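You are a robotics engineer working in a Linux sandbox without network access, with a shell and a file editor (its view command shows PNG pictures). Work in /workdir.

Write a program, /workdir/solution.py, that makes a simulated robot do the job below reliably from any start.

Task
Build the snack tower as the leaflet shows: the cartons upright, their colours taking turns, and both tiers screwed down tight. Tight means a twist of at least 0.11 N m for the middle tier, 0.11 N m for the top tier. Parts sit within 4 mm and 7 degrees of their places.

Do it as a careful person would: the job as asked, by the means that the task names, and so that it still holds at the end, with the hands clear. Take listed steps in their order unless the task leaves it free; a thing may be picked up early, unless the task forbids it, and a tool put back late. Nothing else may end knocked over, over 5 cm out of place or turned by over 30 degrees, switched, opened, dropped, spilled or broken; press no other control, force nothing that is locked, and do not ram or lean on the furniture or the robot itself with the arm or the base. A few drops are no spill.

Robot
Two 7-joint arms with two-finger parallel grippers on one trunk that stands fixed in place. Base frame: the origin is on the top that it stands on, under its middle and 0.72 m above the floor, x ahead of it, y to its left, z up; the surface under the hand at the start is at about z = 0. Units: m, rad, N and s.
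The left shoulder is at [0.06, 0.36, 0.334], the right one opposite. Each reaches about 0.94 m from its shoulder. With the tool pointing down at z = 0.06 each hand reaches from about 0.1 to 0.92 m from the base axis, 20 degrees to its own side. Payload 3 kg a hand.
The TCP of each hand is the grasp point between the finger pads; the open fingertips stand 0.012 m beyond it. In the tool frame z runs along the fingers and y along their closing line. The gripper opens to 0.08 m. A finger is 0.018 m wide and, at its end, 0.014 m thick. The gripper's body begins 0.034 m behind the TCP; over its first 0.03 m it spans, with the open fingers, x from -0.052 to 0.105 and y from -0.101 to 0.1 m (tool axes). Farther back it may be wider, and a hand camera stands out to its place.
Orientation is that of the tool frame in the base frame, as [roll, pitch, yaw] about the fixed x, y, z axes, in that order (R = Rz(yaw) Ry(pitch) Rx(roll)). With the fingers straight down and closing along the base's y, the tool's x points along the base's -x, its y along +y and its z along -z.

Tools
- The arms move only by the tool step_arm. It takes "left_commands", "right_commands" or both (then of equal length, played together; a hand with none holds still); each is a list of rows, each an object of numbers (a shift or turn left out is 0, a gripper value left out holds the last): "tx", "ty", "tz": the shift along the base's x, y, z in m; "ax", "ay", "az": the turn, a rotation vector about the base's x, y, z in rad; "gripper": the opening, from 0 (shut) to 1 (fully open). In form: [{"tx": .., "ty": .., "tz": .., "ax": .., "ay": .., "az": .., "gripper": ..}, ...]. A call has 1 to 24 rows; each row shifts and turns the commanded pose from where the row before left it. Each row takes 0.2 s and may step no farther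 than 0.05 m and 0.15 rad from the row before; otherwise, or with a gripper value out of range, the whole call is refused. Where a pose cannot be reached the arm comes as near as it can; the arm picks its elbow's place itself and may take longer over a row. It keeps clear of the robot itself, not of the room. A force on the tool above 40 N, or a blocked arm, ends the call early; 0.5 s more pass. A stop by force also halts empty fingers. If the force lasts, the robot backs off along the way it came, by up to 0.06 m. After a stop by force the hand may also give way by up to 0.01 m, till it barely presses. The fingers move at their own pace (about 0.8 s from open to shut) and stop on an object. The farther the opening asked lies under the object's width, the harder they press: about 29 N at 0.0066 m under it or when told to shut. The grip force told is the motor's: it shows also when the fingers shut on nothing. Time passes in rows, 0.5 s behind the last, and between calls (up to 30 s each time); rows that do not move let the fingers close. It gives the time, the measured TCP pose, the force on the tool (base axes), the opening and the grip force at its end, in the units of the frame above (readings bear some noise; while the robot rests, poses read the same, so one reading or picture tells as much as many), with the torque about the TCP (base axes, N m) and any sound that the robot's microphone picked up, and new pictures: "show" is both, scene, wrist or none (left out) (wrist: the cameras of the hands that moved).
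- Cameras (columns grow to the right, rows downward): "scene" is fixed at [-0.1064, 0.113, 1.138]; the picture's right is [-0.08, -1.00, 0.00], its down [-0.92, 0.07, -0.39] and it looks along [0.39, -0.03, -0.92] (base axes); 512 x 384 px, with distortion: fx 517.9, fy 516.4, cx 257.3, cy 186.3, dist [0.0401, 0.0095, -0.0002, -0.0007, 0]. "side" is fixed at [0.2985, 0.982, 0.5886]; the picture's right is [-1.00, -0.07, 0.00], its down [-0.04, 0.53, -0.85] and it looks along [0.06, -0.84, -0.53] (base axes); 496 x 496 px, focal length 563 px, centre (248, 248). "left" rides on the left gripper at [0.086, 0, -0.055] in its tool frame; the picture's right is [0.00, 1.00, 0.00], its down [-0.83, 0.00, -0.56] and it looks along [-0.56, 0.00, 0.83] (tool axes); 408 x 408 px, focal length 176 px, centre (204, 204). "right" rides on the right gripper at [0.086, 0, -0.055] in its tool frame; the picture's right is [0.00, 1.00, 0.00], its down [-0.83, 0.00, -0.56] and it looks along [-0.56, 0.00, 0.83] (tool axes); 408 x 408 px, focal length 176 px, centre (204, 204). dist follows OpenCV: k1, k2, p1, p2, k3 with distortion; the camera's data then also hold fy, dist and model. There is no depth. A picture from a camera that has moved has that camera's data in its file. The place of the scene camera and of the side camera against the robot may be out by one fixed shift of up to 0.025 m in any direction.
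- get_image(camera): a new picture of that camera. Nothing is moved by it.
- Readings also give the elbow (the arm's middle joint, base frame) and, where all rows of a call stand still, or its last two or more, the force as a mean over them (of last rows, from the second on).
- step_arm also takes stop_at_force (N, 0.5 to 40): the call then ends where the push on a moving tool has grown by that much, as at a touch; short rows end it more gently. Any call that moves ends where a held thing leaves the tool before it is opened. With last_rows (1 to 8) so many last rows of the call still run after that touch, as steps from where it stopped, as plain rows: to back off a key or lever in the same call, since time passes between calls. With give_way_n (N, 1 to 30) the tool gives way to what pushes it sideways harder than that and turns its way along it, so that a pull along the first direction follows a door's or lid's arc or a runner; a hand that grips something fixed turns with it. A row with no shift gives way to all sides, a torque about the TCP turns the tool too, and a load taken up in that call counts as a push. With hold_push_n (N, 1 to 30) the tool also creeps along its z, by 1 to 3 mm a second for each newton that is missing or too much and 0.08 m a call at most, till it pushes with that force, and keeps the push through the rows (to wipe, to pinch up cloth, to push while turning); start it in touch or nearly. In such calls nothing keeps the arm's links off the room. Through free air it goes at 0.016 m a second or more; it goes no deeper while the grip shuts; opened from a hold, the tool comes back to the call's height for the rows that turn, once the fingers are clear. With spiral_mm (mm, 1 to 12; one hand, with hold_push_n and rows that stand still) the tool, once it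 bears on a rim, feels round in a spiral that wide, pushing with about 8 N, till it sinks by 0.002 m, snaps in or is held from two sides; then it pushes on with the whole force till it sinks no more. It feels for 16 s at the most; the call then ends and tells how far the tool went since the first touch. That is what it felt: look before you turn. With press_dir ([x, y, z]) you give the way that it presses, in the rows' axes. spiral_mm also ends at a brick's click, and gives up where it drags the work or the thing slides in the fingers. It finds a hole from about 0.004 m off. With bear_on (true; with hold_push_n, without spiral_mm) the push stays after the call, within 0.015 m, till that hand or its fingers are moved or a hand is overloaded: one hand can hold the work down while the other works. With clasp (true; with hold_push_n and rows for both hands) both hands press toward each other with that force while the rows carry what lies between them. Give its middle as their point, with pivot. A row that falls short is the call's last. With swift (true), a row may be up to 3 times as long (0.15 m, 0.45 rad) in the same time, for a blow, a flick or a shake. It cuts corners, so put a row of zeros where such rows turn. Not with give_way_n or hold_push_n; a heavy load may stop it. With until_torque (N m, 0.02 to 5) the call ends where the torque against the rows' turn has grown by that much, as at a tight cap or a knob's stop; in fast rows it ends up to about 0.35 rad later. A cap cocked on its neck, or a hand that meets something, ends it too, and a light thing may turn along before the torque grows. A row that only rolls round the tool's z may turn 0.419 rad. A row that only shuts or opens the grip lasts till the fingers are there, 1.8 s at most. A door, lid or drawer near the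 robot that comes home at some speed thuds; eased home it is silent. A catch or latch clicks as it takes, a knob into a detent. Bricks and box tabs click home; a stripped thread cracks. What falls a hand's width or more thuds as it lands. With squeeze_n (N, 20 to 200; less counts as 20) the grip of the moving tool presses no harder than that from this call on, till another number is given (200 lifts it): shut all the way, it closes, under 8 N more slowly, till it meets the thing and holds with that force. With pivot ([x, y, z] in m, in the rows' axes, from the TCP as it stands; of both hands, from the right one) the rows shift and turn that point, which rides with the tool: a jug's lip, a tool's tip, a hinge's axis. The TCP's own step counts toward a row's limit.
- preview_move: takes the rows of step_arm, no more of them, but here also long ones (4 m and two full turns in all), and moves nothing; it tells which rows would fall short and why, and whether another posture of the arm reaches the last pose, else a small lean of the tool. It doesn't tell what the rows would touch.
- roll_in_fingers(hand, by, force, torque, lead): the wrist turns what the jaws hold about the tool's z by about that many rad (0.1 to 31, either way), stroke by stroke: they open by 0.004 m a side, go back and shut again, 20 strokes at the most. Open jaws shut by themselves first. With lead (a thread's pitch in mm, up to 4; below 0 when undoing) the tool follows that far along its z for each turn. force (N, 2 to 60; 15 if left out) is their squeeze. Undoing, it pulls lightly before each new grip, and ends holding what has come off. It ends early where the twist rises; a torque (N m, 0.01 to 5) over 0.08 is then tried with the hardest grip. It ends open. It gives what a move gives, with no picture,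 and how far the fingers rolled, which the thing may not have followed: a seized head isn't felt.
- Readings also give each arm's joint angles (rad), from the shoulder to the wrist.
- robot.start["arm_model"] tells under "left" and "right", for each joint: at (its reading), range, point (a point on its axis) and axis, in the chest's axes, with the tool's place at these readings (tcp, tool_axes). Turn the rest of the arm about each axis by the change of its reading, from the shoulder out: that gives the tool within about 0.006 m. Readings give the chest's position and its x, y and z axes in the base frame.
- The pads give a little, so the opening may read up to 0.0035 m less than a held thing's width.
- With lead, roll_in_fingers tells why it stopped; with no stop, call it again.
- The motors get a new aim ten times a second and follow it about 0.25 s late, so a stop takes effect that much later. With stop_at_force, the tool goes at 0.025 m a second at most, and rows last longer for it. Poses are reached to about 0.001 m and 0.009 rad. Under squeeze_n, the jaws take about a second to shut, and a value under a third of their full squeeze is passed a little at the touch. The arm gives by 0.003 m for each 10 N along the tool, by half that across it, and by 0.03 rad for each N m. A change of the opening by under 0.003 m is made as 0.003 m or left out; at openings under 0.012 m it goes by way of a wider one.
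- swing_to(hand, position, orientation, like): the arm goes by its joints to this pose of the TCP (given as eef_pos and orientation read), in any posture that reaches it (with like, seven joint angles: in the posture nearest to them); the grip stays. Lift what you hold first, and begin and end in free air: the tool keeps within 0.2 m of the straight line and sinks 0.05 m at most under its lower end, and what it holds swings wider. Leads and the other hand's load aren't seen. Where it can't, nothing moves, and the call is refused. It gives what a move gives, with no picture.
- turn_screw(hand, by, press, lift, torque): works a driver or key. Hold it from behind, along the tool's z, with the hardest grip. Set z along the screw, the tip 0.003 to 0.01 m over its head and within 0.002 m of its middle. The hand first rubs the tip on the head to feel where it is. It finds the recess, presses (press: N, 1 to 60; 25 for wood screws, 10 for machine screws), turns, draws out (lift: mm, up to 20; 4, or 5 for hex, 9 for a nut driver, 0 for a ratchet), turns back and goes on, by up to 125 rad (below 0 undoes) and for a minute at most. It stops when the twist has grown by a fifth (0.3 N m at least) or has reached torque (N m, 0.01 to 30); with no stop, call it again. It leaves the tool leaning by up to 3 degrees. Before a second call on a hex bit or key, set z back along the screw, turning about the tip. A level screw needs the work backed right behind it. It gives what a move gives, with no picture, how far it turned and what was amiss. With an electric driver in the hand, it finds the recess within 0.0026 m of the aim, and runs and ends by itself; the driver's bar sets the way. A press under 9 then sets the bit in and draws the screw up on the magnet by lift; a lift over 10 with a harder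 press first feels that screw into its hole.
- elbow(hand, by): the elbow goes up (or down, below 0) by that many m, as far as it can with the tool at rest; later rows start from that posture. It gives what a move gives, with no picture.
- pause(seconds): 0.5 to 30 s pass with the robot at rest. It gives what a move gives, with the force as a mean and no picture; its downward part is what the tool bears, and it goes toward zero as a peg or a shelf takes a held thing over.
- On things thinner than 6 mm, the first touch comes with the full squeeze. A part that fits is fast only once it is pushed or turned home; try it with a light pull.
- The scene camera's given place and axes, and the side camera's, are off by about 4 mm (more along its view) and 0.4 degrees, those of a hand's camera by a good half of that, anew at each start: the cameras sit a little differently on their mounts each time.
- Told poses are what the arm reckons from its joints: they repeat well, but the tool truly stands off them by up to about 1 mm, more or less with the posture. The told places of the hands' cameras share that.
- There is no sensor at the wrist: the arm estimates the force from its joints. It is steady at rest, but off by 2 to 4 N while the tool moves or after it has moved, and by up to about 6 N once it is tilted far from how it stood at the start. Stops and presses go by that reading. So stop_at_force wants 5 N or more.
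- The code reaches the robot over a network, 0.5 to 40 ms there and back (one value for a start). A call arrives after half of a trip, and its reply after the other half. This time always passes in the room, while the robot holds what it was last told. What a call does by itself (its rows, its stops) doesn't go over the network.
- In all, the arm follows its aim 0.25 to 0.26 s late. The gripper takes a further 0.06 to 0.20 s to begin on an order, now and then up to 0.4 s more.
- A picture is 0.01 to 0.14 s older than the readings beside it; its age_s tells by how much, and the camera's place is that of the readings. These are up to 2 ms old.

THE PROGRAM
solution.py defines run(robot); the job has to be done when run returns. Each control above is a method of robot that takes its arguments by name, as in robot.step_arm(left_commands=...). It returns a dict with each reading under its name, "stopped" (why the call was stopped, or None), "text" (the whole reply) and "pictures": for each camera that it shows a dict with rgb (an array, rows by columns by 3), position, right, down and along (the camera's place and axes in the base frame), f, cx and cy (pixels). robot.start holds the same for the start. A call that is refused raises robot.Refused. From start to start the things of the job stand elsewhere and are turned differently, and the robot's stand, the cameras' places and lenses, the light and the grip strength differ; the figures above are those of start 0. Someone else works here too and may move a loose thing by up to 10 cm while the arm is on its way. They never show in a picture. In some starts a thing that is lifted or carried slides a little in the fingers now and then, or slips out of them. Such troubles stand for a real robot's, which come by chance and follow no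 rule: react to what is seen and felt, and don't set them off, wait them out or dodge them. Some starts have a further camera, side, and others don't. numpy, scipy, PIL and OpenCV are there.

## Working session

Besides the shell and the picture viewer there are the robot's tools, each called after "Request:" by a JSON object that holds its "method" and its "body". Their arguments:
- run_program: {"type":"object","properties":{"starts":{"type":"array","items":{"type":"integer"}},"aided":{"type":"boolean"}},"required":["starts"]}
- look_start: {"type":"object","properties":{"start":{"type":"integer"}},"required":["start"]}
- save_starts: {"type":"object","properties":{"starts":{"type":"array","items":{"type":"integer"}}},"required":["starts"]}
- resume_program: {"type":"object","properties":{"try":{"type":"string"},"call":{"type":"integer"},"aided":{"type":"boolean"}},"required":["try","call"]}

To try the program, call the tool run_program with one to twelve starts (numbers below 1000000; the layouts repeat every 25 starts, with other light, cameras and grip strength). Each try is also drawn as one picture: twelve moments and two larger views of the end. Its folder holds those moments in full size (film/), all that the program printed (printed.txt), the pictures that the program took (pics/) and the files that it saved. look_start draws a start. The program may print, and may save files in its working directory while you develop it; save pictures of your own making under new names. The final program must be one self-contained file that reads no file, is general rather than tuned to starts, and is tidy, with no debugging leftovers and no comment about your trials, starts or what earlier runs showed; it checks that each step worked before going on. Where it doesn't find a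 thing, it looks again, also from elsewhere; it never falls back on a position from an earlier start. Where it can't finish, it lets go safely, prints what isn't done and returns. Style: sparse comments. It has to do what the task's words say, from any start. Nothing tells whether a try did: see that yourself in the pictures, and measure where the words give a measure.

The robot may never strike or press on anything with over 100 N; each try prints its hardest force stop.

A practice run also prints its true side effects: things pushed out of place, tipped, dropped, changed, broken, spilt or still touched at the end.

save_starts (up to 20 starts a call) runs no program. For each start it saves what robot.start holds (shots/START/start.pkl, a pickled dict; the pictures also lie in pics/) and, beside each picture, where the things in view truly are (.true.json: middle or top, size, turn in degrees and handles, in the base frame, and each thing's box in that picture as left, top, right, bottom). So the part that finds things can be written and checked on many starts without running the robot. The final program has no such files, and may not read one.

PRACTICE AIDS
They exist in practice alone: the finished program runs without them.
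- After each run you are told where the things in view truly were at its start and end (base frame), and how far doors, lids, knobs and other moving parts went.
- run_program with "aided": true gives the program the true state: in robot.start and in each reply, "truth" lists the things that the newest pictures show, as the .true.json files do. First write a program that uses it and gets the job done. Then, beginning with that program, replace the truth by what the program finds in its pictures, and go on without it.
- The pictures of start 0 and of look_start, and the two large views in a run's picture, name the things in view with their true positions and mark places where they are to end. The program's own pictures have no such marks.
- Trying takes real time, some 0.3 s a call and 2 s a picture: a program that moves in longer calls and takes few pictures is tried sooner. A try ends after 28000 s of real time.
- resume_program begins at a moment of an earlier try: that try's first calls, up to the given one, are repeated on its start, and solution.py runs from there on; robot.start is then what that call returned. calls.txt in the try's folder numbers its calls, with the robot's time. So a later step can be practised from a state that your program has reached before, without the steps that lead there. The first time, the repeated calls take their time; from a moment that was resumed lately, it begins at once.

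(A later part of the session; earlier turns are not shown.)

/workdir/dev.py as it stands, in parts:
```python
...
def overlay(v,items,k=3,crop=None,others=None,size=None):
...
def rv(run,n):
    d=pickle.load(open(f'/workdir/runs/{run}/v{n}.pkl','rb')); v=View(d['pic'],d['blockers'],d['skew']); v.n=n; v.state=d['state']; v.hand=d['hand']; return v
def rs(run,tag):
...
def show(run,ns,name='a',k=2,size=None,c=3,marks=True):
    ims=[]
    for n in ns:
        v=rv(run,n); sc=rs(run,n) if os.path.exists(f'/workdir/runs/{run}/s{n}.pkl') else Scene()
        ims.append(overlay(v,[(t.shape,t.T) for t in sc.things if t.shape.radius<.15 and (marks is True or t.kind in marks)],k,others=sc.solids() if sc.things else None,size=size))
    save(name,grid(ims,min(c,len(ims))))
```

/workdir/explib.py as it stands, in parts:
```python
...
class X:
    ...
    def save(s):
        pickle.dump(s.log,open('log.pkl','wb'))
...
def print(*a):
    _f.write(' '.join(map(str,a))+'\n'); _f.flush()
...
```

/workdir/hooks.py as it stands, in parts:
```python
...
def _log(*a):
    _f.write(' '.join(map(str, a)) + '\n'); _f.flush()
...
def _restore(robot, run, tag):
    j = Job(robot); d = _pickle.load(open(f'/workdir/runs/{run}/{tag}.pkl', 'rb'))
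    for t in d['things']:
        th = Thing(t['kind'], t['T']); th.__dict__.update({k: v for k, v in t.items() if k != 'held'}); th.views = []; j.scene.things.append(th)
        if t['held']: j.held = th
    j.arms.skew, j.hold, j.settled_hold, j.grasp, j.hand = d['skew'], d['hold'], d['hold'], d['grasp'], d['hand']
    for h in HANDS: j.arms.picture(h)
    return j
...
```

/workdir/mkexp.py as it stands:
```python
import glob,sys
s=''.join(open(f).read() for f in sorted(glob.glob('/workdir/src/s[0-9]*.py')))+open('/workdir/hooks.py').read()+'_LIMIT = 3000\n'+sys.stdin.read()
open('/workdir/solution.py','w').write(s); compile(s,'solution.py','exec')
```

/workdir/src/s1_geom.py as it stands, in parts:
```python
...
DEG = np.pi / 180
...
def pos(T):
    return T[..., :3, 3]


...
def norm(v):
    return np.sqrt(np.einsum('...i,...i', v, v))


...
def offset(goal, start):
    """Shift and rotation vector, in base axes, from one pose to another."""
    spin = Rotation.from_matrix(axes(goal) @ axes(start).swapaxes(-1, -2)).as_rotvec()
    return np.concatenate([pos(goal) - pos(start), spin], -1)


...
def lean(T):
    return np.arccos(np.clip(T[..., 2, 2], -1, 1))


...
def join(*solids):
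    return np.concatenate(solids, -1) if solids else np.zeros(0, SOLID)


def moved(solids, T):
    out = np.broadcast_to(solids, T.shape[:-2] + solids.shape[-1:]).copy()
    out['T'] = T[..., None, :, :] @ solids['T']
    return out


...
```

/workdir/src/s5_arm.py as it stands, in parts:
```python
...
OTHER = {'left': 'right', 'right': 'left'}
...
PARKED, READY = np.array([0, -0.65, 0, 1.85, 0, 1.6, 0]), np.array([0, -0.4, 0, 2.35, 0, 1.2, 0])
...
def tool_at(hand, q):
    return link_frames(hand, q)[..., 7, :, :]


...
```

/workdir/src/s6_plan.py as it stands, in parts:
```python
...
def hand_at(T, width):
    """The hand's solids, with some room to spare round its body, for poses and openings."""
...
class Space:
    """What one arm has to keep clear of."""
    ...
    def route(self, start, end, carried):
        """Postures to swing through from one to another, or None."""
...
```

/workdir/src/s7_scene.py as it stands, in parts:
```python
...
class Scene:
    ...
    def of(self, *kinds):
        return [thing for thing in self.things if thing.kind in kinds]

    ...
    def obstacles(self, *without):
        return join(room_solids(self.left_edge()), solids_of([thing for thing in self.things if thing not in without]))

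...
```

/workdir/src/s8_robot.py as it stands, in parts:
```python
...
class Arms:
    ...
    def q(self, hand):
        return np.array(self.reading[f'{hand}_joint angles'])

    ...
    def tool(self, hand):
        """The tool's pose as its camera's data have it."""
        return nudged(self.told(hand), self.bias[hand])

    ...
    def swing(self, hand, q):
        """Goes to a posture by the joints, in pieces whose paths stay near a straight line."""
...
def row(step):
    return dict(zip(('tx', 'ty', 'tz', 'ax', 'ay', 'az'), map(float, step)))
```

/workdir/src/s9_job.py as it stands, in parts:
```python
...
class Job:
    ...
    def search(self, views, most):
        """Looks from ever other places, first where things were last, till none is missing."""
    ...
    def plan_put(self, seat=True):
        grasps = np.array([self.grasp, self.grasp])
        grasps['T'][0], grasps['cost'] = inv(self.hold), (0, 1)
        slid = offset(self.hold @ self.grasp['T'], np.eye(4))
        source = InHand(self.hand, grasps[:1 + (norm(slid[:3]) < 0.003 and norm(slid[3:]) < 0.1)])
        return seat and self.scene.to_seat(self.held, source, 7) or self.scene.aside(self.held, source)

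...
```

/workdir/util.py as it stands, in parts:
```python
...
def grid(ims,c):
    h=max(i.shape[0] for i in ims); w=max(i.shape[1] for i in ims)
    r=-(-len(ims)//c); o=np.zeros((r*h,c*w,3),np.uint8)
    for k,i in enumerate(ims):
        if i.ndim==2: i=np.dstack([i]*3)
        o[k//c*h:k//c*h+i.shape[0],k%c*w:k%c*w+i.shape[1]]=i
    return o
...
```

```bash
cd /workdir && export OMP_NUM_THREADS=1 && sed -n '/MOVE seat top/,$p' runs/018_start1/out.txt | grep -v 'swin\| n1 \|270.0' | cut -c1-170 | head -90; cat > t2.py <<'E'
from dev import *
ims=[]
for run,n in (('018_start8',75),('018_start14',63),('018_start14',64),('018_start1',75)):
    v=rv(run,n); sc=rs(run,n) if os.path.exists(f'runs/{run}/s{n}.pkl') else Scene()
    ims.append(overlay(v,[(t.shape,t.T) for t in sc.of('hoop')],2,size=500)); print(v.state[v.hand+'_gripper_force'],v.state[v.hand+'_width'])
save('a',grid(ims,2))
E
python t2.py
```

```text
MOVE seat top[ 0.504 -0.337  0.008] lean 0 -> [ 0.332 -0.094  0.183] lean 0 right cost 0.1 w40 tilt 0/0 [0.0s] real 717
  look v111 0.1s top q0.69 d(1.5 1.0 -2.0|0.0 0.0 0.1) ;
  look v112 0.1s top q0.65 d(-0.5 -1.4 1.0|0.0 0.0 0.1) ;
   362 479.9 step r n11 by(-0.7 -1.0 -23.8|0.3 -0.1 -0.0) e(0.0 -0.4 0.2|0.3 -0.1 0.2) F[0.2, 1.2, 1.3] Tz -0.03 z34.0 w56.3 
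   364 482.8 step r n3 by(0.0 0.0 26.0|0.0 0.0 0.0) e(-0.5 0.2 0.6|0.1 0.0 0.1) F[0.3, 0.9, -1.7] Tz 0.11 z60.6 w41.0 
  look v113 0.1s hold q0.60 (0.3 0.1 -0.9|0.3 0.7 0.0) ;
 PUT seat top[ 0.504 -0.338  0.125] lean 1 -> [ 0.332 -0.094  0.183] lean 0 right cost 0.0 w40 tilt 1 [0.0s]
  look v114 1.4s hold q0.45 (0.6 -0.0 -1.0|0.1 0.3 -0.0) ; middle q0.66 d(-0.2 0.6 0.5|0.0 0.0 -0.2) err(-0.2 1.3 1.1) tilt 0.0/0;
  look v115 0.1s hold q0.62 (0.5 -0.0 -1.1|0.1 0.3 0.1) ; middle q0.71 d(0.0 0.1 -0.1|0.0 0.0 0.3) err(-0.2 1.5 1.0) tilt 0.0/0;
   371 491.8 step r n3 by(0.0 -0.0 -14.4|-0.2 0.2 -0.2) e(0.2 0.0 -0.5|-0.4 0.1 -0.3) F[0.6, 0.5, -0.1] Tz 0.0 z221.8 w41.0 
   372 493.7 step r n7 by(-0.2 -0.0 -12.0|0.4 -0.1 0.3) e(-0.1 -0.7 -0.6|0.2 0.3 0.2) F[1.0, 0.2, -0.9] Tz 0.01 z209.2 w41.0 
  look v116 0.1s hold q0.63 (0.5 -0.0 -1.1|0.1 0.4 0.1) ;
   374 497.6 step r n12 by(0.0 0.0 0.0|0.0 0.0 -252.4) e(1.3 -0.6 -1.8|0.3 -0.2 -0.6) F[5.3, -7.4, 3.1] Tz 0.17 z207.4 w41.0 
   379 509.6 step r n12 by(0.0 0.0 0.0|0.0 0.0 -266.9) e(0.2 0.0 -0.7|0.3 -0.1 -0.6) F[-0.6, -1.4, 4.1] Tz 0.1 z206.3 w40.8 
   384 519.8 step r n12 by(0.0 0.0 0.0|0.0 0.0 -267.7) e(-0.7 0.4 -0.8|0.2 0.3 -0.2) F[1.7, 0.6, 2.2] Tz -0.01 z205.7 w41.0 
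   389 529.3 step r n10 by(0.0 0.0 0.0|0.0 0.0 -223.6) e(-0.6 -0.2 -0.4|0.3 0.0 -0.2) F[-0.5, -4.2, 4.2] Tz -0.02 z205.2 w40.8 
   390 531.9 step r n10 by(0.0 0.0 0.0|0.0 0.0 -57.5) e(0.3 0.3 -0.1|0.1 0.0 0.5) F[1.4, 0.0, 2.8] Tz 0.1 z205.1 w40.8 
   395 541.7 step r n22 by(0.0 0.0 0.0|0.0 0.0 -137.5) e(-0.2 0.4 -1.1|0.3 -0.4 93.1) F[1.2, -0.2, 1.2] Tz 0.05 z204.1 w40.2 STOP  row 9 (right hand): the torque grew by 
   396 542.6 step r n22 by(0.0 0.0 0.0|0.0 0.0 -137.5) e(0.0 -0.1 -0.2|-0.0 0.0 132.5) F[-0.5, -0.2, -0.1] Tz 0.09 z203.9 w40.6 STOP  row 3 (right hand): the torque grew 
   398 544.7 step r n3 by(0.2 -0.2 30.0|0.0 0.0 0.0) e(0.3 -0.2 0.5|0.0 0.0 0.0) F[0.8, 1.8, 0.5] Tz -0.01 z234.3 w48.6 
 SEATED top (0.7 -1.3 0.1|0.0 0.0 0.0)
MOVE seat lollipop[ 0.249 -0.49   0.019] lean 74 -> [ 0.341 -0.085  0.266] lean 0 right cost 1.9 w21 tilt 10/64 [0.1s] real 873
  look v118 0.1s lollipop q0.78 d(0.6 0.8 -0.3|-0.5 0.9 0.8) err(-1.4 0.3 -1.0) tilt 74.6/74;
  look v119 0.1s lollipop q0.79 d(-0.1 0.3 0.2|-0.0 -0.3 0.4) err(-1.4 0.4 -1.0) tilt 74.3/74;
   407 556.8 step r n11 by(-4.4 0.1 -24.1|0.3 -0.0 0.0) e(-1.1 0.3 0.3|0.1 -0.3 0.0) F[0.4, -0.4, 1.2] Tz 0.05 z24.9 w37.1 
   409 559.7 step r n3 by(0.0 0.0 26.0|0.0 0.0 0.0) e(0.7 0.2 0.0|-0.0 0.1 0.1) F[0.3, -0.1, -0.3] Tz 0.04 z50.8 w19.8 
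  look v120 0.1s hold q0.86 (-1.4 0.4 0.1|0.9 5.2 0.3) err(-1.2 1.1 0.9) tilt 74.0/70;
 PUT seat lollipop[ 0.25  -0.492  0.132] lean 74 -> [ 0.341 -0.085  0.266] lean 0 right cost 0.9 w21 tilt 69 [0.0s]
 PUT seat lollipop[ 0.25  -0.492  0.132] lean 74 -> [ 0.341 -0.085  0.266] lean 0 right cost 0.9 w21 tilt 69 [0.0s]
 PUT seat lollipop[ 0.25  -0.492  0.132] lean 74 -> [ 0.329 -0.105  0.266] lean 0 right cost 0.9 w21 tilt 69 [0.0s]
 PUT seat lollipop[ 0.25  -0.492  0.132] lean 74 -> [ 0.341 -0.085  0.266] lean 0 right cost 0.9 w21 tilt 69 [0.0s]
  look v121 0.7s hold q0.40 (-1.1 0.3 0.1|-0.1 -0.8 -0.2) err(-1.7 0.2 0.9) tilt 5.9/4; top q0.90 d(0.0 0.0 0.0|0.0 0.0 0.0) ; DOUBT top[ 0.33 -0.09  0.18]
SETBACK things are not where they were
  look v122 0.1s hold q0.75 (-2.0 0.4 0.3|0.9 5.7 0.6) err(-0.3 0.7 1.4) tilt 55.0/50;
 PUT seat lollipop[ 0.439 -0.092  0.343] lean 55 -> [ 0.329 -0.105  0.266] lean 0 right cost 1.0 w21 tilt 70 [0.0s]
  look v123 0.6s hold q0.55 (-0.5 0.3 0.0|-0.6 -4.5 -0.7) err(-0.6 3.3 1.9) tilt 10.7/5; top q0.90 d(0.0 0.0 0.0|0.0 0.0 0.0) ; DOUBT top[ 0.33 -0.09  0.18]
SETBACK things are not where they were
  look v124 0.1s hold q0.76 (-1.9 0.3 0.2|0.9 6.6 0.8) err(0.4 -0.4 1.7) tilt 55.5/50;
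 PUT seat lollipop[ 0.439 -0.091  0.343] lean 55 -> [ 0.341 -0.085  0.266] lean 0 right cost 1.2 w21 tilt 70 [0.0s]
  look v125 0.6s hold q0.42 (2.5 1.4 -1.7|11.9 -2.3 -5.7) err(-4.6 2.4 -1.7) tilt 11.9/5; top q0.90 d(0.0 0.0 0.0|0.0 0.0 0.0) ; DOUBT top[ 0.33 -0.09  0.18]
SETBACK things are not where they were
  look v126 0.7s hold q0.67 (3.6 1.6 0.4|12.5 -10.1 5.7) err(-0.4 0.9 -3.4) tilt 42.3/50;
 PUT seat lollipop[ 0.443 -0.092  0.342] lean 42 -> [ 0.329 -0.105  0.266] lean 0 right cost 0.9 w21 tilt 57 [0.1s]
  look v127 0.7s hold q0.62 (8.2 1.8 -1.5|10.1 -41.8 10.7) err(-12.9 2.2 2.2) tilt 31.0/9; top q0.80 d(0.2 -1.1 -0.4|0.0 0.0 -1.5) ;
SETBACK things are not where they were
 PUT seat lollipop[ 0.333 -0.106  0.397] lean 31 -> [ 0.329 -0.106  0.266] lean 0 right cost 0.1 w21 tilt 26 [0.0s]
  look v128 0.6s hold q0.26 (8.2 1.5 -1.2|10.1 -41.8 10.7) err(-9.5 -7.2 -6.2) tilt 0.8/41; top q0.80 d(-0.2 0.4 -0.3|0.0 0.0 1.1) ;
  look v129 0.8s hold q0.41 (0.5 1.9 0.1|16.0 -5.1 8.0) err(-1.8 -0.2 -0.7) tilt 37.1/40; top q0.76 d(0.4 -0.1 0.3|0.0 0.0 -0.3) ;
SETBACK things are not where they were
 PUT seat lollipop[ 0.325 -0.109  0.306] lean 37 -> [ 0.342 -0.086  0.266] lean 0 right cost 1.3 w21 tilt 62 [0.1s]
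  look v130 0.1s hold q0.80 (0.3 2.0 -0.1|16.2 -4.5 8.0) err(0.1 1.1 0.7) tilt 0.8/2; top q0.76 d(0.0 0.0 0.0|0.0 0.0 0.0) ; DOUBT top[ 0.33 -0.09  0.18]
SETBACK things are not where they were
END ['base', 'hoop', 'middle', 'top', 'teal', 'teal', 'teal', 'red', 'red', 'red', 'pink', 'pink', 'yellow', 'yellow'] real 989 cpu 42
22.9 0.0018
3.1 0.0034
0.0 0.0104
0.1 0.0106
```

View /workdir/v/a.png

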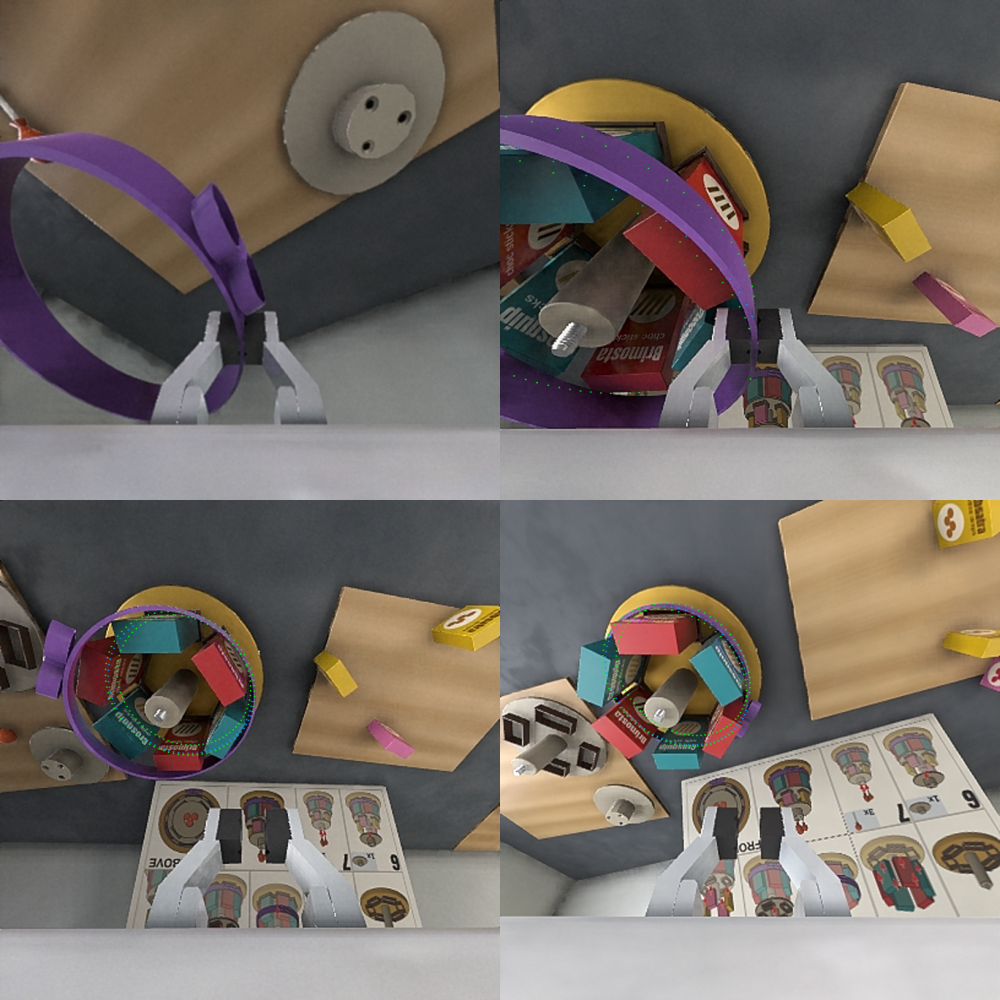

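```bash
cd /workdir && export OMP_NUM_THREADS=1 && sed -n '/look v120/,/look v121/p' runs/018_start1/out.txt | cut -c1-330; grep -c . runs/018_start1/out.txt; grep SETBACK runs/018_start1/out.txt | cut -c1-90 | sort | uniq -c; cat > t2.py <<'E'
from dev import *
show('018_start1',[120,121,123,127,129,130],size=440,marks=('lollipop','top'))
E
python t2.py
```

```text
  look v120 0.1s hold q0.86 (-1.4 0.4 0.1|0.9 5.2 0.3) err(-1.2 1.1 0.9) tilt 74.0/70;
 PUT seat lollipop[ 0.25  -0.492  0.132] lean 74 -> [ 0.341 -0.085  0.266] lean 0 right cost 0.9 w21 tilt 69 [0.0s]
SETBACK swing_to was refused: it found no way there; nothing moved
 PUT seat lollipop[ 0.25  -0.492  0.132] lean 74 -> [ 0.341 -0.085  0.266] lean 0 right cost 0.9 w21 tilt 69 [0.0s]
SETBACK swing_to was refused: it found no way there; nothing moved
 PUT seat lollipop[ 0.25  -0.492  0.132] lean 74 -> [ 0.329 -0.105  0.266] lean 0 right cost 0.9 w21 tilt 69 [0.0s]
SETBACK swing_to was refused: it found no way there; nothing moved
 PUT seat lollipop[ 0.25  -0.492  0.132] lean 74 -> [ 0.341 -0.085  0.266] lean 0 right cost 0.9 w21 tilt 69 [0.0s]
   412 562.8 swin r dq 0.01 e(-0.0 -0.0 0.0) q[-0.5 -0.4  0.3  2.9  2.7 -0.4 -3.1] z195.4 w19.8 
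   413 565.9 swin r dq 0.05 e(-0.3 -0.0 0.3) q[-0.1 -0.1  0.3  2.3  1.5  0.9 -2.8] z354.5 w19.8 
   414 568.5 swin r dq 0.04 e(-0.4 -0.3 0.0) q[ 0.4  0.2  0.2  1.8  0.4  2.3 -2.5] z397.8 w19.8 
  look v121 0.7s hold q0.40 (-1.1 0.3 0.1|-0.1 -0.8 -0.2) err(-1.7 0.2 0.9) tilt 5.9/4; top q0.90 d(0.0 0.0 0.0|0.0 0.0 0.0) ; DOUBT top[ 0.33 -0.09  0.18]
554
     73 SETBACK swing_to was refused: it found no way there; nothing moved
      6 SETBACK things are not where they were
```

View /workdir/v/a.png

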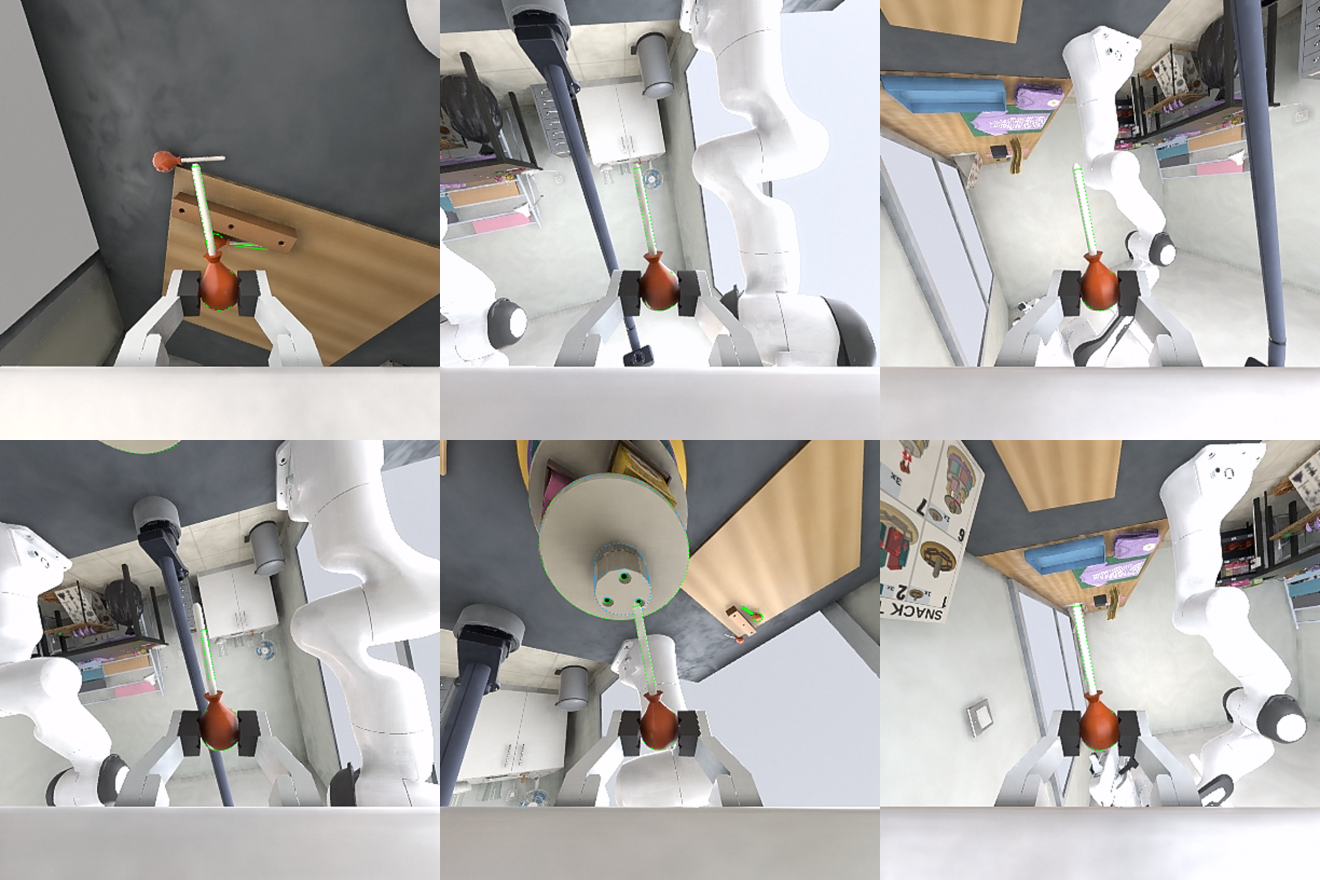

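```bash
cd /workdir && export OMP_NUM_THREADS=1 && sed -n '409,416p' runs/018_start1/calls.txt | cut -c1-420; cat src/s5_arm.py
```

```text
409 559.7 s step_arm
410 561.1 s swing_to
411 561.2 s get_image
412 562.8 s swing_to
413 565.9 s swing_to
414 568.5 s swing_to
415 568.5 s get_image
416 571.3 s swing_to


# ---------------------------------------------------------------- arm kinematics

HANDS = ('left', 'right')
OTHER = {'left': 'right', 'right': 'left'}
SHOULDER = {'left': at(0.06, 0.36, 0.334), 'right': at(0.06, -0.36, 0.334)}
SENSE = {'left': np.array([-1, 1, -1, 1, -1, 1, -1]), 'right': np.ones(7)}
LOWEST = np.array([-2.862, -1.728, -2.862, 0.105, -2.862, -0.576, -3.648])
HIGHEST = np.array([2.862, 1.728, 2.862, 3.037, 2.862, 3.124, 2.077])
UPPER_ARM, FOREARM, WRIST, FLANGE = at(0.0825, 0, 0.316), at(-0.0825, 0, 0.384), at(-0.088), at(z=0.207)
LINK_BALLS = np.array([
    (0, 0, -0.01, -0.11, 0.06), (0, 0, -0.045, -0.055, 0.06), (0, 0, -0.075, 0, 0.06), (0, 0, -0.02, 0, 0.06),
    (1, 0, 0.03, 0, 0.06), (1, 0, 0.075, 0, 0.06), (1, 0, 0.045, 0.055, 0.06), (1, 0, 0.01, 0.115, 0.06),
    (1, 0, 0, 0.17, 0.06), (2, 0, 0, 0.22, 0.058), (2, 0.02, 0.01, 0.27, 0.058), (2, 0.0825, 0.058, 0.316, 0.058),
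    (3, 0, 0, 0, 0.06), (3, 0, -0.058, 0, 0.06), (3, -0.0625, -0.01, 0.049, 0.06), (3, -0.0825, 0, 0.094, 0.06),
    (4, 0, 0, -0.22, 0.06), (4, 0, 0.04, -0.17, 0.055), (4, 0, 0.08, -0.12, 0.04), (4, 0, 0.09, -0.065, 0.04),
    (4, 0, 0.075, 0, 0.058), (5, 0, 0.01, 0, 0.06), (5, -0.044, 0, 0, 0.058), (5, -0.088, 0, -0.035, 0.056),
    (5, -0.088, 0, 0.02, 0.052)])
FIRST_FOREARM_BALL = 16
POLE = join(drum(0.05, 0, 1.0), block((0, 0.09), (-0.025, 0.025), (0, 0.2)), block((-0.1, 0.07), (-0.15, 0.15), (0.75, 1)))
FOOT = {hand: moved(join(block((-0.154, 0.03), (-0.095, 0.095), (0, 0.03)), drum(0.071, 0, 0.39),
                         grown(drum(0.053, 0, 0.144, T=at(0.012)), 0.044)), T @ at(z=-0.334))
        for hand, T in SHOULDER.items()}
PARKED, READY = np.array([0, -0.65, 0, 1.85, 0, 1.6, 0]), np.array([0, -0.4, 0, 2.35, 0, 1.2, 0])


def link_frames(hand, q):
    """The frames of the seven links and of the tool, for rows of joint angles."""
    T, frames = SHOULDER[hand], []
    for k, angle in enumerate((q * SENSE[hand]).T):
        T = T @ {3: UPPER_ARM, 4: FOREARM, 6: WRIST}.get(k, np.eye(4)) @ turn(2 - k % 2, angle)
        frames.append(T)
    return np.stack(frames + [T @ FLANGE], -3)


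def tool_at(hand, q):
    return link_frames(hand, q)[..., 7, :, :]


def arm_solids(hand, q, carried=join()):
    frames = link_frames(hand, q)
    balls = np.zeros((len(q), len(LINK_BALLS)), SOLID)
    balls['T'] = frames[:, LINK_BALLS[:, 0].astype(int)] @ at(*LINK_BALLS[:, 1:4].T)
    balls['grow'] = LINK_BALLS[:, 4]
    return join(balls, moved(carried, frames[:, 7]))


def joint_margin(q):
    return np.minimum(q - LOWEST, HIGHEST - q).min(-1)


def awkwardness(q):
    crowded = np.maximum(0.45 - np.minimum(q - LOWEST, HIGHEST - q), 0)
    return (5 * dot(crowded, crowded) + 0.5 * q[..., 2] ** 2 + 0.1 * q[..., 0] ** 2 + 0.12 * q[..., 4] ** 2
            + 3 * np.maximum(1.1 - q[..., 3], 0) ** 2)


def postures(hand, T):
    """Joint angles that put the tool at a pose, the least awkward first."""
    q7 = np.arange(LOWEST[6] + 0.12, HIGHEST[6] - 0.12, 0.06) * SENSE[hand][6]
    wrist = inv(SHOULDER[hand]) @ T @ inv(FLANGE) @ rz(-q7) @ inv(WRIST)
    upper, fore = pos(UPPER_ARM), pos(FOREARM)
    with np.errstate(invalid='ignore'):
        bend = np.arccos((norm(pos(wrist)) ** 2 - upper @ upper - fore @ fore) / (2 * norm(upper) * norm(fore)))
        q4 = bend + np.arccos(unit(upper) @ unit(fore))
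        u, v = -(upper @ axes(ry(q4))) - fore, pos(inv(wrist))
        q6 = np.arctan2(-v[:, 0], v[:, 2]) + np.arccos(u[:, 2] / np.hypot(v[:, 0], v[:, 2])) * [[1], [-1]]
        q5 = np.arctan2(0, u[:, 0]) - np.arctan2(v[:, 1], np.cos(q6) * v[:, 0] + np.sin(q6) * v[:, 2])
        R = wrist @ ry(-q6) @ rz(-q5) @ ry(-q4)
        side = np.array([1, -1])[:, None, None]
        q = np.stack(np.broadcast_arrays(np.arctan2(side * R[..., 1, 2], side * R[..., 0, 2]), side * lean(R),
                                         np.arctan2(side * R[..., 2, 1], -side * R[..., 2, 0]), q4,
                                         (q5 + np.pi) % (2 * np.pi) - np.pi, (q6 + 2) % (2 * np.pi) - 2, q7), -1)
        q = q.reshape(-1, 7) * SENSE[hand]
        q = q[(joint_margin(q) > 0.12) & (q[:, 3] > 0.65) & (np.abs(q[:, 2]) < 1.6)]
    return q[np.argsort(awkwardness(q))]


def jacobian(hand, q, aim):
    frames = link_frames(hand, q)
    spin = frames[np.arange(7), :3, 2 - np.arange(7) % 2] * SENSE[hand][:, None]
    return np.hstack([cross(spin, pos(frames[7]) - pos(frames[:7])), spin]), offset(aim, frames[7])


def follow(hand, q, goal, step=0.02):
    """The postures along a straight move of the tool by the least joint motion, or None."""
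    T = tool_at(hand, q)
    way = offset(goal, T)
    count = int(max(norm(way[:3]) / step, norm(way[3:]) / 0.2)) + 1
    path = [q]
    for k in range(count):
        aim = nudged(T, way * (k + 1) / count)
        for _ in range(2 if k < count - 1 else 3):
            J, error = jacobian(hand, q, aim)
            q = q + J @ np.linalg.solve(J.T @ J + 1e-6 * np.eye(6), error)
        cramped = joint_margin(q) < min(0.09, joint_margin(path[0]) - 0.01) or q[3] < 0.6
        if cramped or norm(error) > 0.01 or np.abs(q - path[-1]).max() > 0.35:
            return None
        path.append(q)


def eased(hand, start, goal):
    """A posture near another that brings the tool close to a pose, leaning it where the joints ask for that."""
    q, weight = start, 1 / np.array([0.01, 0.01, 0.005, 0.1, 0.1, 0.1]) ** 2
    for _ in range(8):
        J, error = jacobian(hand, q, goal)
        back = np.clip(q, LOWEST + 0.2, HIGHEST - 0.2) - q
        step = np.linalg.solve(J * weight @ J.T + np.diag(4 + 600 * (back != 0)), J * weight @ error + 4 * (start - q) + 600 * back)
        q = np.clip(q + step / max(1, np.abs(step).max() / 0.3), LOWEST + 0.1, HIGHEST - 0.1)
        if np.abs(step).max() < 0.02:
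            break
    return q
```

```bash
cd /workdir && export OMP_NUM_THREADS=1 && sed -n '/look v120/,$p' runs/018_start1/out.txt | grep -v PUT | cut -c1-100 | uniq -c | cut -c5- | head -48; cat > t2.py <<'E'
from dev import *
np.set_printoptions(precision=2)
for n in (120,126,130):
    sc=rs('018_start1',n); d=sc.d; j=Job.__new__(Job); j.scene=sc; j.held=sc.held; j.hold=d['hold']; j.grasp=d['grasp']; j.hand=h=d['hand']
    for t in sc.things: t.doubted=False
    m=j.plan_put(); sp=Space(h,sc.obstacles(j.held),d['q'][OTHER[h]]); car=join(hand_at(np.eye(4),.02),moved(j.held.shape.solids,j.hold))
    way=[d['q'][h]]+sp.route(d['q'][h],m.end.laden_hover,car); print(n,np.array(way))
    P=pos(tool_at(h,np.linspace(way[0],way[1],7))); print(P.T)
E
python t2.py
```

```text
  1   look v120 0.1s hold q0.86 (-1.4 0.4 0.1|0.9 5.2 0.3) err(-1.2 1.1 0.9) tilt 74.0/70;
  3 SETBACK swing_to was refused: it found no way there; nothing moved
  1    412 562.8 swin r dq 0.01 e(-0.0 -0.0 0.0) q[-0.5 -0.4  0.3  2.9  2.7 -0.4 -3.1] z195.4 w19.8 
  1    413 565.9 swin r dq 0.05 e(-0.3 -0.0 0.3) q[-0.1 -0.1  0.3  2.3  1.5  0.9 -2.8] z354.5 w19.8 
  1    414 568.5 swin r dq 0.04 e(-0.4 -0.3 0.0) q[ 0.4  0.2  0.2  1.8  0.4  2.3 -2.5] z397.8 w19.8 
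  1   look v121 0.7s hold q0.40 (-1.1 0.3 0.1|-0.1 -0.8 -0.2) err(-1.7 0.2 0.9) tilt 5.9/4; top q0.90 d(
  1 SETBACK things are not where they were
  1    416 571.3 swin r dq 0.03 e(-0.2 -0.4 0.1) q[ 0.6 -0.1  0.   2.1  0.1  1.4 -2.6] z348.5 w19.8 
  1   look v122 0.1s hold q0.75 (-2.0 0.4 0.3|0.9 5.7 0.6) err(-0.3 0.7 1.4) tilt 55.0/50;
  1    418 573.5 swin r dq 0.02 e(0.0 -0.4 0.3) q[ 0.2 -0.4  0.   2.6  1.1  1.6 -2. ] z396.9 w19.8 
  1   look v123 0.6s hold q0.55 (-0.5 0.3 0.0|-0.6 -4.5 -0.7) err(-0.6 3.3 1.9) tilt 10.7/5; top q0.90 d
  1 SETBACK things are not where they were
  1    420 576.3 swin r dq 0.05 e(0.1 0.5 0.4) q[ 0.5 -0.1  0.   2.1  0.1  1.4 -2.6] z349.2 w19.8 
  1   look v124 0.1s hold q0.76 (-1.9 0.3 0.2|0.9 6.6 0.8) err(0.4 -0.4 1.7) tilt 55.5/50;
  1    422 578.6 swin r dq 0.06 e(0.6 0.1 -0.1) q[ 0.8  0.2  0.3  1.9 -0.6  2.2 -3.5] z397.3 w19.8 
  1   look v125 0.6s hold q0.42 (2.5 1.4 -1.7|11.9 -2.3 -5.7) err(-4.6 2.4 -1.7) tilt 11.9/5; top q0.90 
  1 SETBACK things are not where they were
  1    424 581.4 swin r dq 0.09 e(0.0 -0.2 -0.3) q[ 0.5 -0.1  0.1  2.1  0.1  1.4 -2.6] z348.3 w19.8 
  1   look v126 0.7s hold q0.67 (3.6 1.6 0.4|12.5 -10.1 5.7) err(-0.4 0.9 -3.4) tilt 42.3/50;
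  1    426 583.9 swin r dq 0.19 e(-0.1 0.2 0.4) q[ 0.5 -0.   0.   2.   0.4  2.1 -2.4] z401.8 w19.8 
  1   look v127 0.7s hold q0.62 (8.2 1.8 -1.5|10.1 -41.8 10.7) err(-12.9 2.2 2.2) tilt 31.0/9; top q0.80
  1 SETBACK things are not where they were
  1    428 586.2 swin r dq 0.00 e(0.1 -0.7 -0.5) q[ 0.7 -0.3  0.1  2.2 -0.1  1.7 -3. ] z399.5 w19.8 
  1   look v128 0.6s hold q0.26 (8.2 1.5 -1.2|10.1 -41.8 10.7) err(-9.5 -7.2 -6.2) tilt 0.8/41; top q0.8
  1    430 587.9 swin r dq 0.00 e(0.1 -0.2 0.4) q[ 0.7 -0.2  0.1  2.4 -0.1  1.5 -2.9] z311.1 w19.8 
  1   look v129 0.8s hold q0.41 (0.5 1.9 0.1|16.0 -5.1 8.0) err(-1.8 -0.2 -0.7) tilt 37.1/40; top q0.76 
  1 SETBACK things are not where they were
  1    432 591.7 swin r dq 0.01 e(-0.1 -0.0 0.2) q[ 0.7 -0.8 -0.2  2.8  1.2  0.9 -1.6] z398.4 w19.8 
  1   look v130 0.1s hold q0.80 (0.3 2.0 -0.1|16.2 -4.5 8.0) err(0.1 1.1 0.7) tilt 0.8/2; top q0.76 d(0.
  1 SETBACK things are not where they were
 70 SETBACK swing_to was refused: it found no way there; nothing moved
  1 END ['base', 'hoop', 'middle', 'top', 'teal', 'teal', 'teal', 'red', 'red', 'red', 'pink', 'pink', '
120 [[-0.75 -0.08  0.49  2.8   2.7  -0.41 -3.1 ]
 [ 0.71 -0.4   0.    2.35  0.    1.2  -3.49]
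 [ 0.71 -0.07  0.53  2.19 -0.85  1.95 -3.49]]
[[ 0.25  0.4   0.52  0.55  0.51  0.43  0.38]
 [-0.49 -0.5  -0.4  -0.26 -0.13 -0.08 -0.08]
 [ 0.14  0.17  0.24  0.3   0.34  0.36  0.38]]
126 [[ 0.5  -0.12  0.06  2.13  0.14  1.35 -2.64]
 [ 0.28 -0.03  0.21  2.    0.44  2.06 -2.41]]
[[ 0.44  0.42  0.4   0.39  0.37  0.35  0.33]
 [-0.09 -0.1  -0.1  -0.1  -0.1  -0.1  -0.1 ]
 [ 0.35  0.35  0.35  0.36  0.37  0.38  0.4 ]]
130 [[ 0.67 -0.75 -0.21  2.81  1.18  0.9  -1.65]
 [ 0.84 -0.79 -0.34  2.82  1.11  0.81 -1.62]]
[[ 0.34  0.34  0.34  0.34  0.34  0.34  0.34]
 [-0.09 -0.09 -0.09 -0.09 -0.09 -0.09 -0.09]
 [ 0.4   0.4   0.4   0.4   0.4   0.4   0.4 ]]
```

```bash
cd /workdir && export OMP_NUM_THREADS=1 && sed -n '/look v130/,$p' runs/018_start1/out.txt | grep PUT | cut -c50-140 | uniq -c | awk 'NR<8 || NR%8==0'; python mkexp.py <<'E'
def _run(robot):
    j=Job(robot); a=j.arms; a.swing('left',PARKED); h='right'
    def sw(q):
        try: a.swing(h,np.array(q)); _log('OK',q)
        except Setback as e: _log('NO',q,'from',a.q(h).round(2),e)
    A=[0.67,-0.75,-0.21,2.81,1.18,0.9,-1.65]
    sw([.6,-.3,0,2.1,0,1.4,-1.5]); sw(A); sw([0.84,-0.79,-0.34,2.82,1.11,0.81,-1.62]); sw([.6,-.3,0,2.1,0,1.4,-1.5])
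    sw([-0.1,-0.1,0.3,2.3,1.5,0.9,-2.8]); sw([-0.5,-0.4,0.3,2.9,2.7,-0.4,-3.1]); sw([-0.75,-0.08,0.49,2.8,2.7,-0.41,-3.1]); sw([0.71,-0.4,0.,2.35,0.,1.2,-3.49]); sw([-0.02,-0.24,.25,2.58,1.35,.4,-3.3]);sw([-0.4,-0.16,.37,2.69,2.0,0,-3.2]); sw([-0.02,-0.24,.25,2.58,1.35,.4,-3.3]); sw([0.71,-0.4,0.,2.35,0.,1.2,-3.49]); sw([0.71,-0.07,0.53,2.19,-0.85,1.95,-3.49])
E
```

```text
(no output)
```

Request:
{"method": "run_program", "body": {"starts": [1], "aided": true}}

```text
start 1: the program ran to its end; ended at 32 s after 15 calls; force stops 0; side effects: none; picture: runs/019_start1/film.png
truly, at the start (base frame, m): gold tower base middle [0.332, -0.095, 0.062], turned 9.0 degrees; red biscuit carton middle [0.254, 0.3, 0.052], turned -119.0 degrees; teal biscuit carton middle [0.247, 0.153, 0.052], turned 37.0 degrees; red biscuit carton middle [0.441, 0.064, 0.052], turned 22.0 degrees; teal biscuit carton middle [0.168, 0.07, 0.024], turned -176.0 degrees; red biscuit carton middle [0.495, 0.406, 0.024], turned -106.0 degrees; teal biscuit carton middle [0.315, 0.093, 0.052], turned 84.0 degrees; pink sweet carton middle [0.465, 0.281, 0.036], turned -15.0 degrees; yellow sweet carton middle [0.291, 0.204, 0.036], turned 18.0 degrees; pink sweet carton middle [0.24, 0.361, 0.028], turned -165.0 degrees; yellow sweet carton middle [0.408, 0.235, 0.036], turned 75.0 degrees; purple ribbon hoop middle [0.529, -0.506, 0.019], turned -101.0 degrees; orange lollipop middle [0.226, -0.497, 0.012], turned 105.0 degrees; orange lollipop middle [0.315, -0.49, 0.015], turned 5.0 degrees; orange lollipop middle [0.226, -0.556, 0.007], turned 15.0 degrees; middle tier middle [0.344, -0.333, 0.047], turned -97.0 degrees
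truly, at the end (base frame, m): gold tower base middle [0.332, -0.095, 0.062], turned 9.0 degrees; red biscuit carton middle [0.254, 0.3, 0.052], turned -119.0 degrees; teal biscuit carton middle [0.247, 0.153, 0.052], turned 37.0 degrees; red biscuit carton middle [0.441, 0.064, 0.052], turned 22.0 degrees; teal biscuit carton middle [0.168, 0.07, 0.024], turned -176.0 degrees; red biscuit carton middle [0.495, 0.406, 0.024], turned -106.0 degrees; teal biscuit carton middle [0.315, 0.093, 0.052], turned 84.0 degrees; pink sweet carton middle [0.465, 0.281, 0.036], turned -15.0 degrees; yellow sweet carton middle [0.291, 0.204, 0.036], turned 18.0 degrees; pink sweet carton middle [0.24, 0.361, 0.028], turned -165.0 degrees; yellow sweet carton middle [0.408, 0.235, 0.036], turned 75.0 degrees; purple ribbon hoop middle [0.529, -0.506, 0.019], turned -101.0 degrees; orange lollipop middle [0.226, -0.497, 0.012], turned 105.0 degrees; orange lollipop middle [0.315, -0.49, 0.015], turned 5.0 degrees; orange lollipop middle [0.226, -0.556, 0.007], turned 15.0 degrees; middle tier middle [0.344, -0.333, 0.047], turned -97.0 degrees
```

```bash
cd /workdir && cut -c1-200 runs/019_start1/out.txt
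```

```text
   1 2.3 swin l dq 0.01 e(0.1 0.5 0.1) q[ 0.  -0.6 -0.   1.8  0.   1.6 -0. ] z686.1 w80.0 
   2 4.9 swin r dq 0.05 e(-0.2 -0.3 0.2) q[ 0.6 -0.3  0.   2.1  0.   1.4 -1.5] z441.8 w80.0 
OK [0.6, -0.3, 0, 2.1, 0, 1.4, -1.5]
   3 7.2 swin r dq 0.00 e(0.4 -0.2 0.3) q[ 0.7 -0.7 -0.2  2.8  1.2  0.9 -1.6] z394.6 w80.0 
OK [0.67, -0.75, -0.21, 2.81, 1.18, 0.9, -1.65]
   4 8.2 swin r dq 0.01 e(0.5 0.0 0.2) q[ 0.8 -0.8 -0.3  2.8  1.1  0.8 -1.6] z398.2 w80.0 
OK [0.84, -0.79, -0.34, 2.82, 1.11, 0.81, -1.62]
   5 10.5 swin r dq 0.01 e(0.5 0.3 -0.4) q[ 0.6 -0.3 -0.   2.1  0.   1.4 -1.5] z441.2 w80.0 
OK [0.6, -0.3, 0, 2.1, 0, 1.4, -1.5]
   6 13.2 swin r dq 0.05 e(-0.3 -0.0 0.4) q[-0.1 -0.1  0.3  2.3  1.5  0.9 -2.8] z369.7 w80.0 
OK [-0.1, -0.1, 0.3, 2.3, 1.5, 0.9, -2.8]
   7 15.7 swin r dq 0.02 e(-0.6 0.1 -0.4) q[-0.5 -0.4  0.3  2.9  2.7 -0.4 -3.1] z191.1 w80.0 
OK [-0.5, -0.4, 0.3, 2.9, 2.7, -0.4, -3.1]
   8 16.9 swin r dq 0.19 e(0.4 -0.2 0.4) q[-0.6 -0.1  0.3  2.8  2.7 -0.4 -3.1] z138.5 w80.0 
OK [-0.75, -0.08, 0.49, 2.8, 2.7, -0.41, -3.1]
   9 19.5 swin r dq 0.01 e(0.1 0.4 0.4) q[ 0.1 -0.2  0.1  2.6  1.3  0.4 -3.3] z296.5 w80.0 
   10 22.0 swin r dq 0.01 e(-0.3 0.1 -0.1) q[ 0.7 -0.4 -0.   2.4 -0.   1.2 -3.5] z383.8 w80.0 
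OK [0.71, -0.4, 0.0, 2.35, 0.0, 1.2, -3.49]
   11 24.6 swin r dq 0.02 e(0.4 -0.3 -0.6) q[ 0.  -0.2  0.2  2.6  1.4  0.4 -3.3] z292.3 w80.0 
OK [-0.02, -0.24, 0.25, 2.58, 1.35, 0.4, -3.3]
   12 26.3 swin r dq 0.02 e(-0.5 -0.1 0.0) q[-0.4 -0.2  0.4  2.7  2.   0.  -3.2] z202.1 w80.0 
OK [-0.4, -0.16, 0.37, 2.69, 2.0, 0, -3.2]
   13 27.9 swin r dq 0.01 e(-0.2 0.9 -0.5) q[-0.  -0.2  0.2  2.6  1.3  0.4 -3.3] z292.4 w80.0 
OK [-0.02, -0.24, 0.25, 2.58, 1.35, 0.4, -3.3]
   14 30.5 swin r dq 0.01 e(-0.2 -0.3 -0.3) q[ 0.7 -0.4 -0.   2.4 -0.   1.2 -3.5] z383.6 w80.0 
OK [0.71, -0.4, 0.0, 2.35, 0.0, 1.2, -3.49]
   15 32.4 swin r dq 0.03 e(0.3 0.1 0.0) q[ 0.7 -0.1  0.5  2.2 -0.9  2.  -3.5] z398.2 w80.0 
OK [0.71, -0.07, 0.53, 2.19, -0.85, 1.95, -3.49]
END [] real 30 cpu 1
```

```bash
cd /workdir && export OMP_NUM_THREADS=1 && cat > t2.py <<'E'
from dev import *
np.set_printoptions(precision=3)
for n in (125,130):
    sc=rs('018_start1',n); d=sc.d; j=Job.__new__(Job); j.scene=sc; j.held=sc.held; j.hold=d['hold']; j.grasp=d['grasp']; j.hand=h=d['hand']
    class R:
        start=rv('018_start1',n).state
        class Refused(Exception): pass
        def swing_to(s,**k):
            print({a:np.array(b) for a,b in k.items()}); q=np.linspace(d['q'][h],k['like'],7); T=tool_at(h,q); print(pos(T).T,180-lean(T)/DEG); raise s.Refused()
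    j.arms=Arms(R()); print(d['q'])
    try: j.search([],9)
    except Setback: pass
E
python t2.py
```

```text
{'left': array([-0.003, -0.651,  0.002,  1.852,  0.005,  1.595,  0.297]), 'right': array([ 0.806,  0.154,  0.295,  1.878, -0.59 ,  2.231, -3.456])}
{'hand': array('right', dtype='<U5'), 'position': array([ 0.442, -0.092,  0.348]), 'orientation': array([ 3.142,  0.262, -0.   ]), 'like': array([ 0.583, -0.12 , -0.025,  2.133,  0.138,  1.355, -2.628])}
[[ 0.343  0.352  0.362  0.374  0.392  0.414  0.442]
 [-0.08  -0.087 -0.091 -0.09  -0.088 -0.087 -0.092]
 [ 0.397  0.374  0.356  0.344  0.338  0.34   0.348]] [70.146 60.539 50.609 40.539 30.619 21.485 15.   ]
{'left': array([-0.003, -0.651,  0.002,  1.852,  0.005,  1.595,  0.297]), 'right': array([ 0.672, -0.754, -0.206,  2.805,  1.178,  0.902, -1.648])}
{'hand': array('right', dtype='<U5'), 'position': array([ 0.216, -0.092,  0.348]), 'orientation': array([-3.142,  0.262, -3.142]), 'like': array([ 0.992, -0.885,  0.159,  2.812, -0.124,  1.091,  1.152])}
[[ 0.343  0.304  0.27   0.244  0.227  0.219  0.216]
 [-0.092 -0.076 -0.07  -0.072 -0.079 -0.086 -0.092]
 [ 0.398  0.384  0.369  0.355  0.346  0.343  0.348]] [63.247 52.558 40.977 28.782 16.49   7.625 15.   ]
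```

```bash
cd /workdir && export OMP_NUM_THREADS=1 && python mkexp.py <<'E'
def _run(robot):
    j=_restore(robot,'018_start1','s120'); a=j.arms; h='right'
    def sw(q):
        try: a.swing(h,np.array(q)); _log('OK',np.round(q,2))
        except Setback as e: _log('NO',np.round(q,2),'from',a.q(h).round(2),e)
    q0=a.q(h); B=np.array([0.71,-0.4,0.,2.35,0.,1.2,-3.49])
    for f in (1,.5,.4,.25,.12):
        sw(q0+(B-q0)*f)
        if norm(a.q(h)-q0)>.05: break
    sw(B)
    A=np.array([0.672,-0.754,-0.206,2.805,1.178,0.902,-1.648]); C=np.array([0.992,-0.885,0.159,2.812,-0.124,1.091,1.152])
    sw([.6,-.3,0,2.1,0,1.4,-1.5]); sw(A)
    for f in (1,.5,.25,.5,.75,.87,1): sw(A+(C-A)*f)
    sw([.6,-.3,0,2.1,0,1.4,1.1]); sw(C)
    w=offset(tool_at(h,C),a.tool(h)); _log(robot.preview_move(right_commands=[row(w/8)]*8)['text'])
E
```

```text
(no output)
```

Request:
{"method": "resume_program", "body": {"try": "018_start1", "call": 411, "aided": true}}

```text
start 1: the program ran to its end; ended at 588 s after 20 calls; force stops 0; side effects: tower pop is still touched; picture: runs/020_start1/film.png
truly, at the start (base frame, m): gold tower base middle [0.332, -0.095, 0.062], turned 9.0 degrees; red biscuit carton middle [0.254, 0.3, 0.052], turned -119.0 degrees; teal biscuit carton middle [0.247, 0.153, 0.052], turned 37.0 degrees; red biscuit carton middle [0.441, 0.064, 0.052], turned 22.0 degrees; teal biscuit carton middle [0.168, 0.07, 0.024], turned -176.0 degrees; red biscuit carton middle [0.495, 0.406, 0.024], turned -106.0 degrees; teal biscuit carton middle [0.315, 0.093, 0.052], turned 84.0 degrees; pink sweet carton middle [0.465, 0.281, 0.036], turned -15.0 degrees; yellow sweet carton middle [0.291, 0.204, 0.036], turned 18.0 degrees;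 pink sweet carton middle [0.24, 0.361, 0.028], turned -165.0 degrees; yellow sweet carton middle [0.408, 0.235, 0.036], turned 75.0 degrees; purple ribbon hoop middle [0.529, -0.506, 0.019], turned -101.0 degrees; orange lollipop middle [0.226, -0.497, 0.012], turned 105.0 degrees; orange lollipop middle [0.315, -0.49, 0.015], turned 5.0 degrees; orange lollipop middle [0.226, -0.556, 0.007], turned 15.0 degrees; middle tier middle [0.344, -0.333, 0.047], turned -97.0 degrees
truly, at the end (base frame, m): gold tower base middle [0.331, -0.094, 0.062], turned 5.0 degrees; red biscuit carton middle [0.381, -0.059, 0.064], turned -56.0 degrees; teal biscuit carton middle [0.386, -0.119, 0.064], turned -115.0 degrees; red biscuit carton middle [0.276, -0.068, 0.064], turned -116.0 degrees; teal biscuit carton middle [0.281, -0.129, 0.064], turned -54.0 degrees; red biscuit carton middle [0.336, -0.155, 0.064], turned -175.0 degrees; teal biscuit carton middle [0.326, -0.033, 0.064], turned -175.0 degrees; pink sweet carton middle [0.325, -0.046, 0.146], turned 7.0 degrees; yellow sweet carton middle [0.378, -0.088, 0.146], turned -83.0 degrees; pink sweet carton middle [0.337, -0.141, 0.146], turned -173.0 degrees; yellow sweet carton middle [0.283, -0.099, 0.146], turned -83.0 degrees; purple ribbon hoop middle [0.335, -0.089, 0.043], turned 127.0 degrees; orange lollipop middle [0.198, -0.098, 0.326], turned 94.0 degrees; orange lollipop middle [0.315, -0.49, 0.015], turned 5.0 degrees; orange lollipop middle [0.226, -0.556, 0.007], turned 15.0 degrees; middle tier middle [0.331, -0.094, 0.151], turned -38.0 degrees
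```

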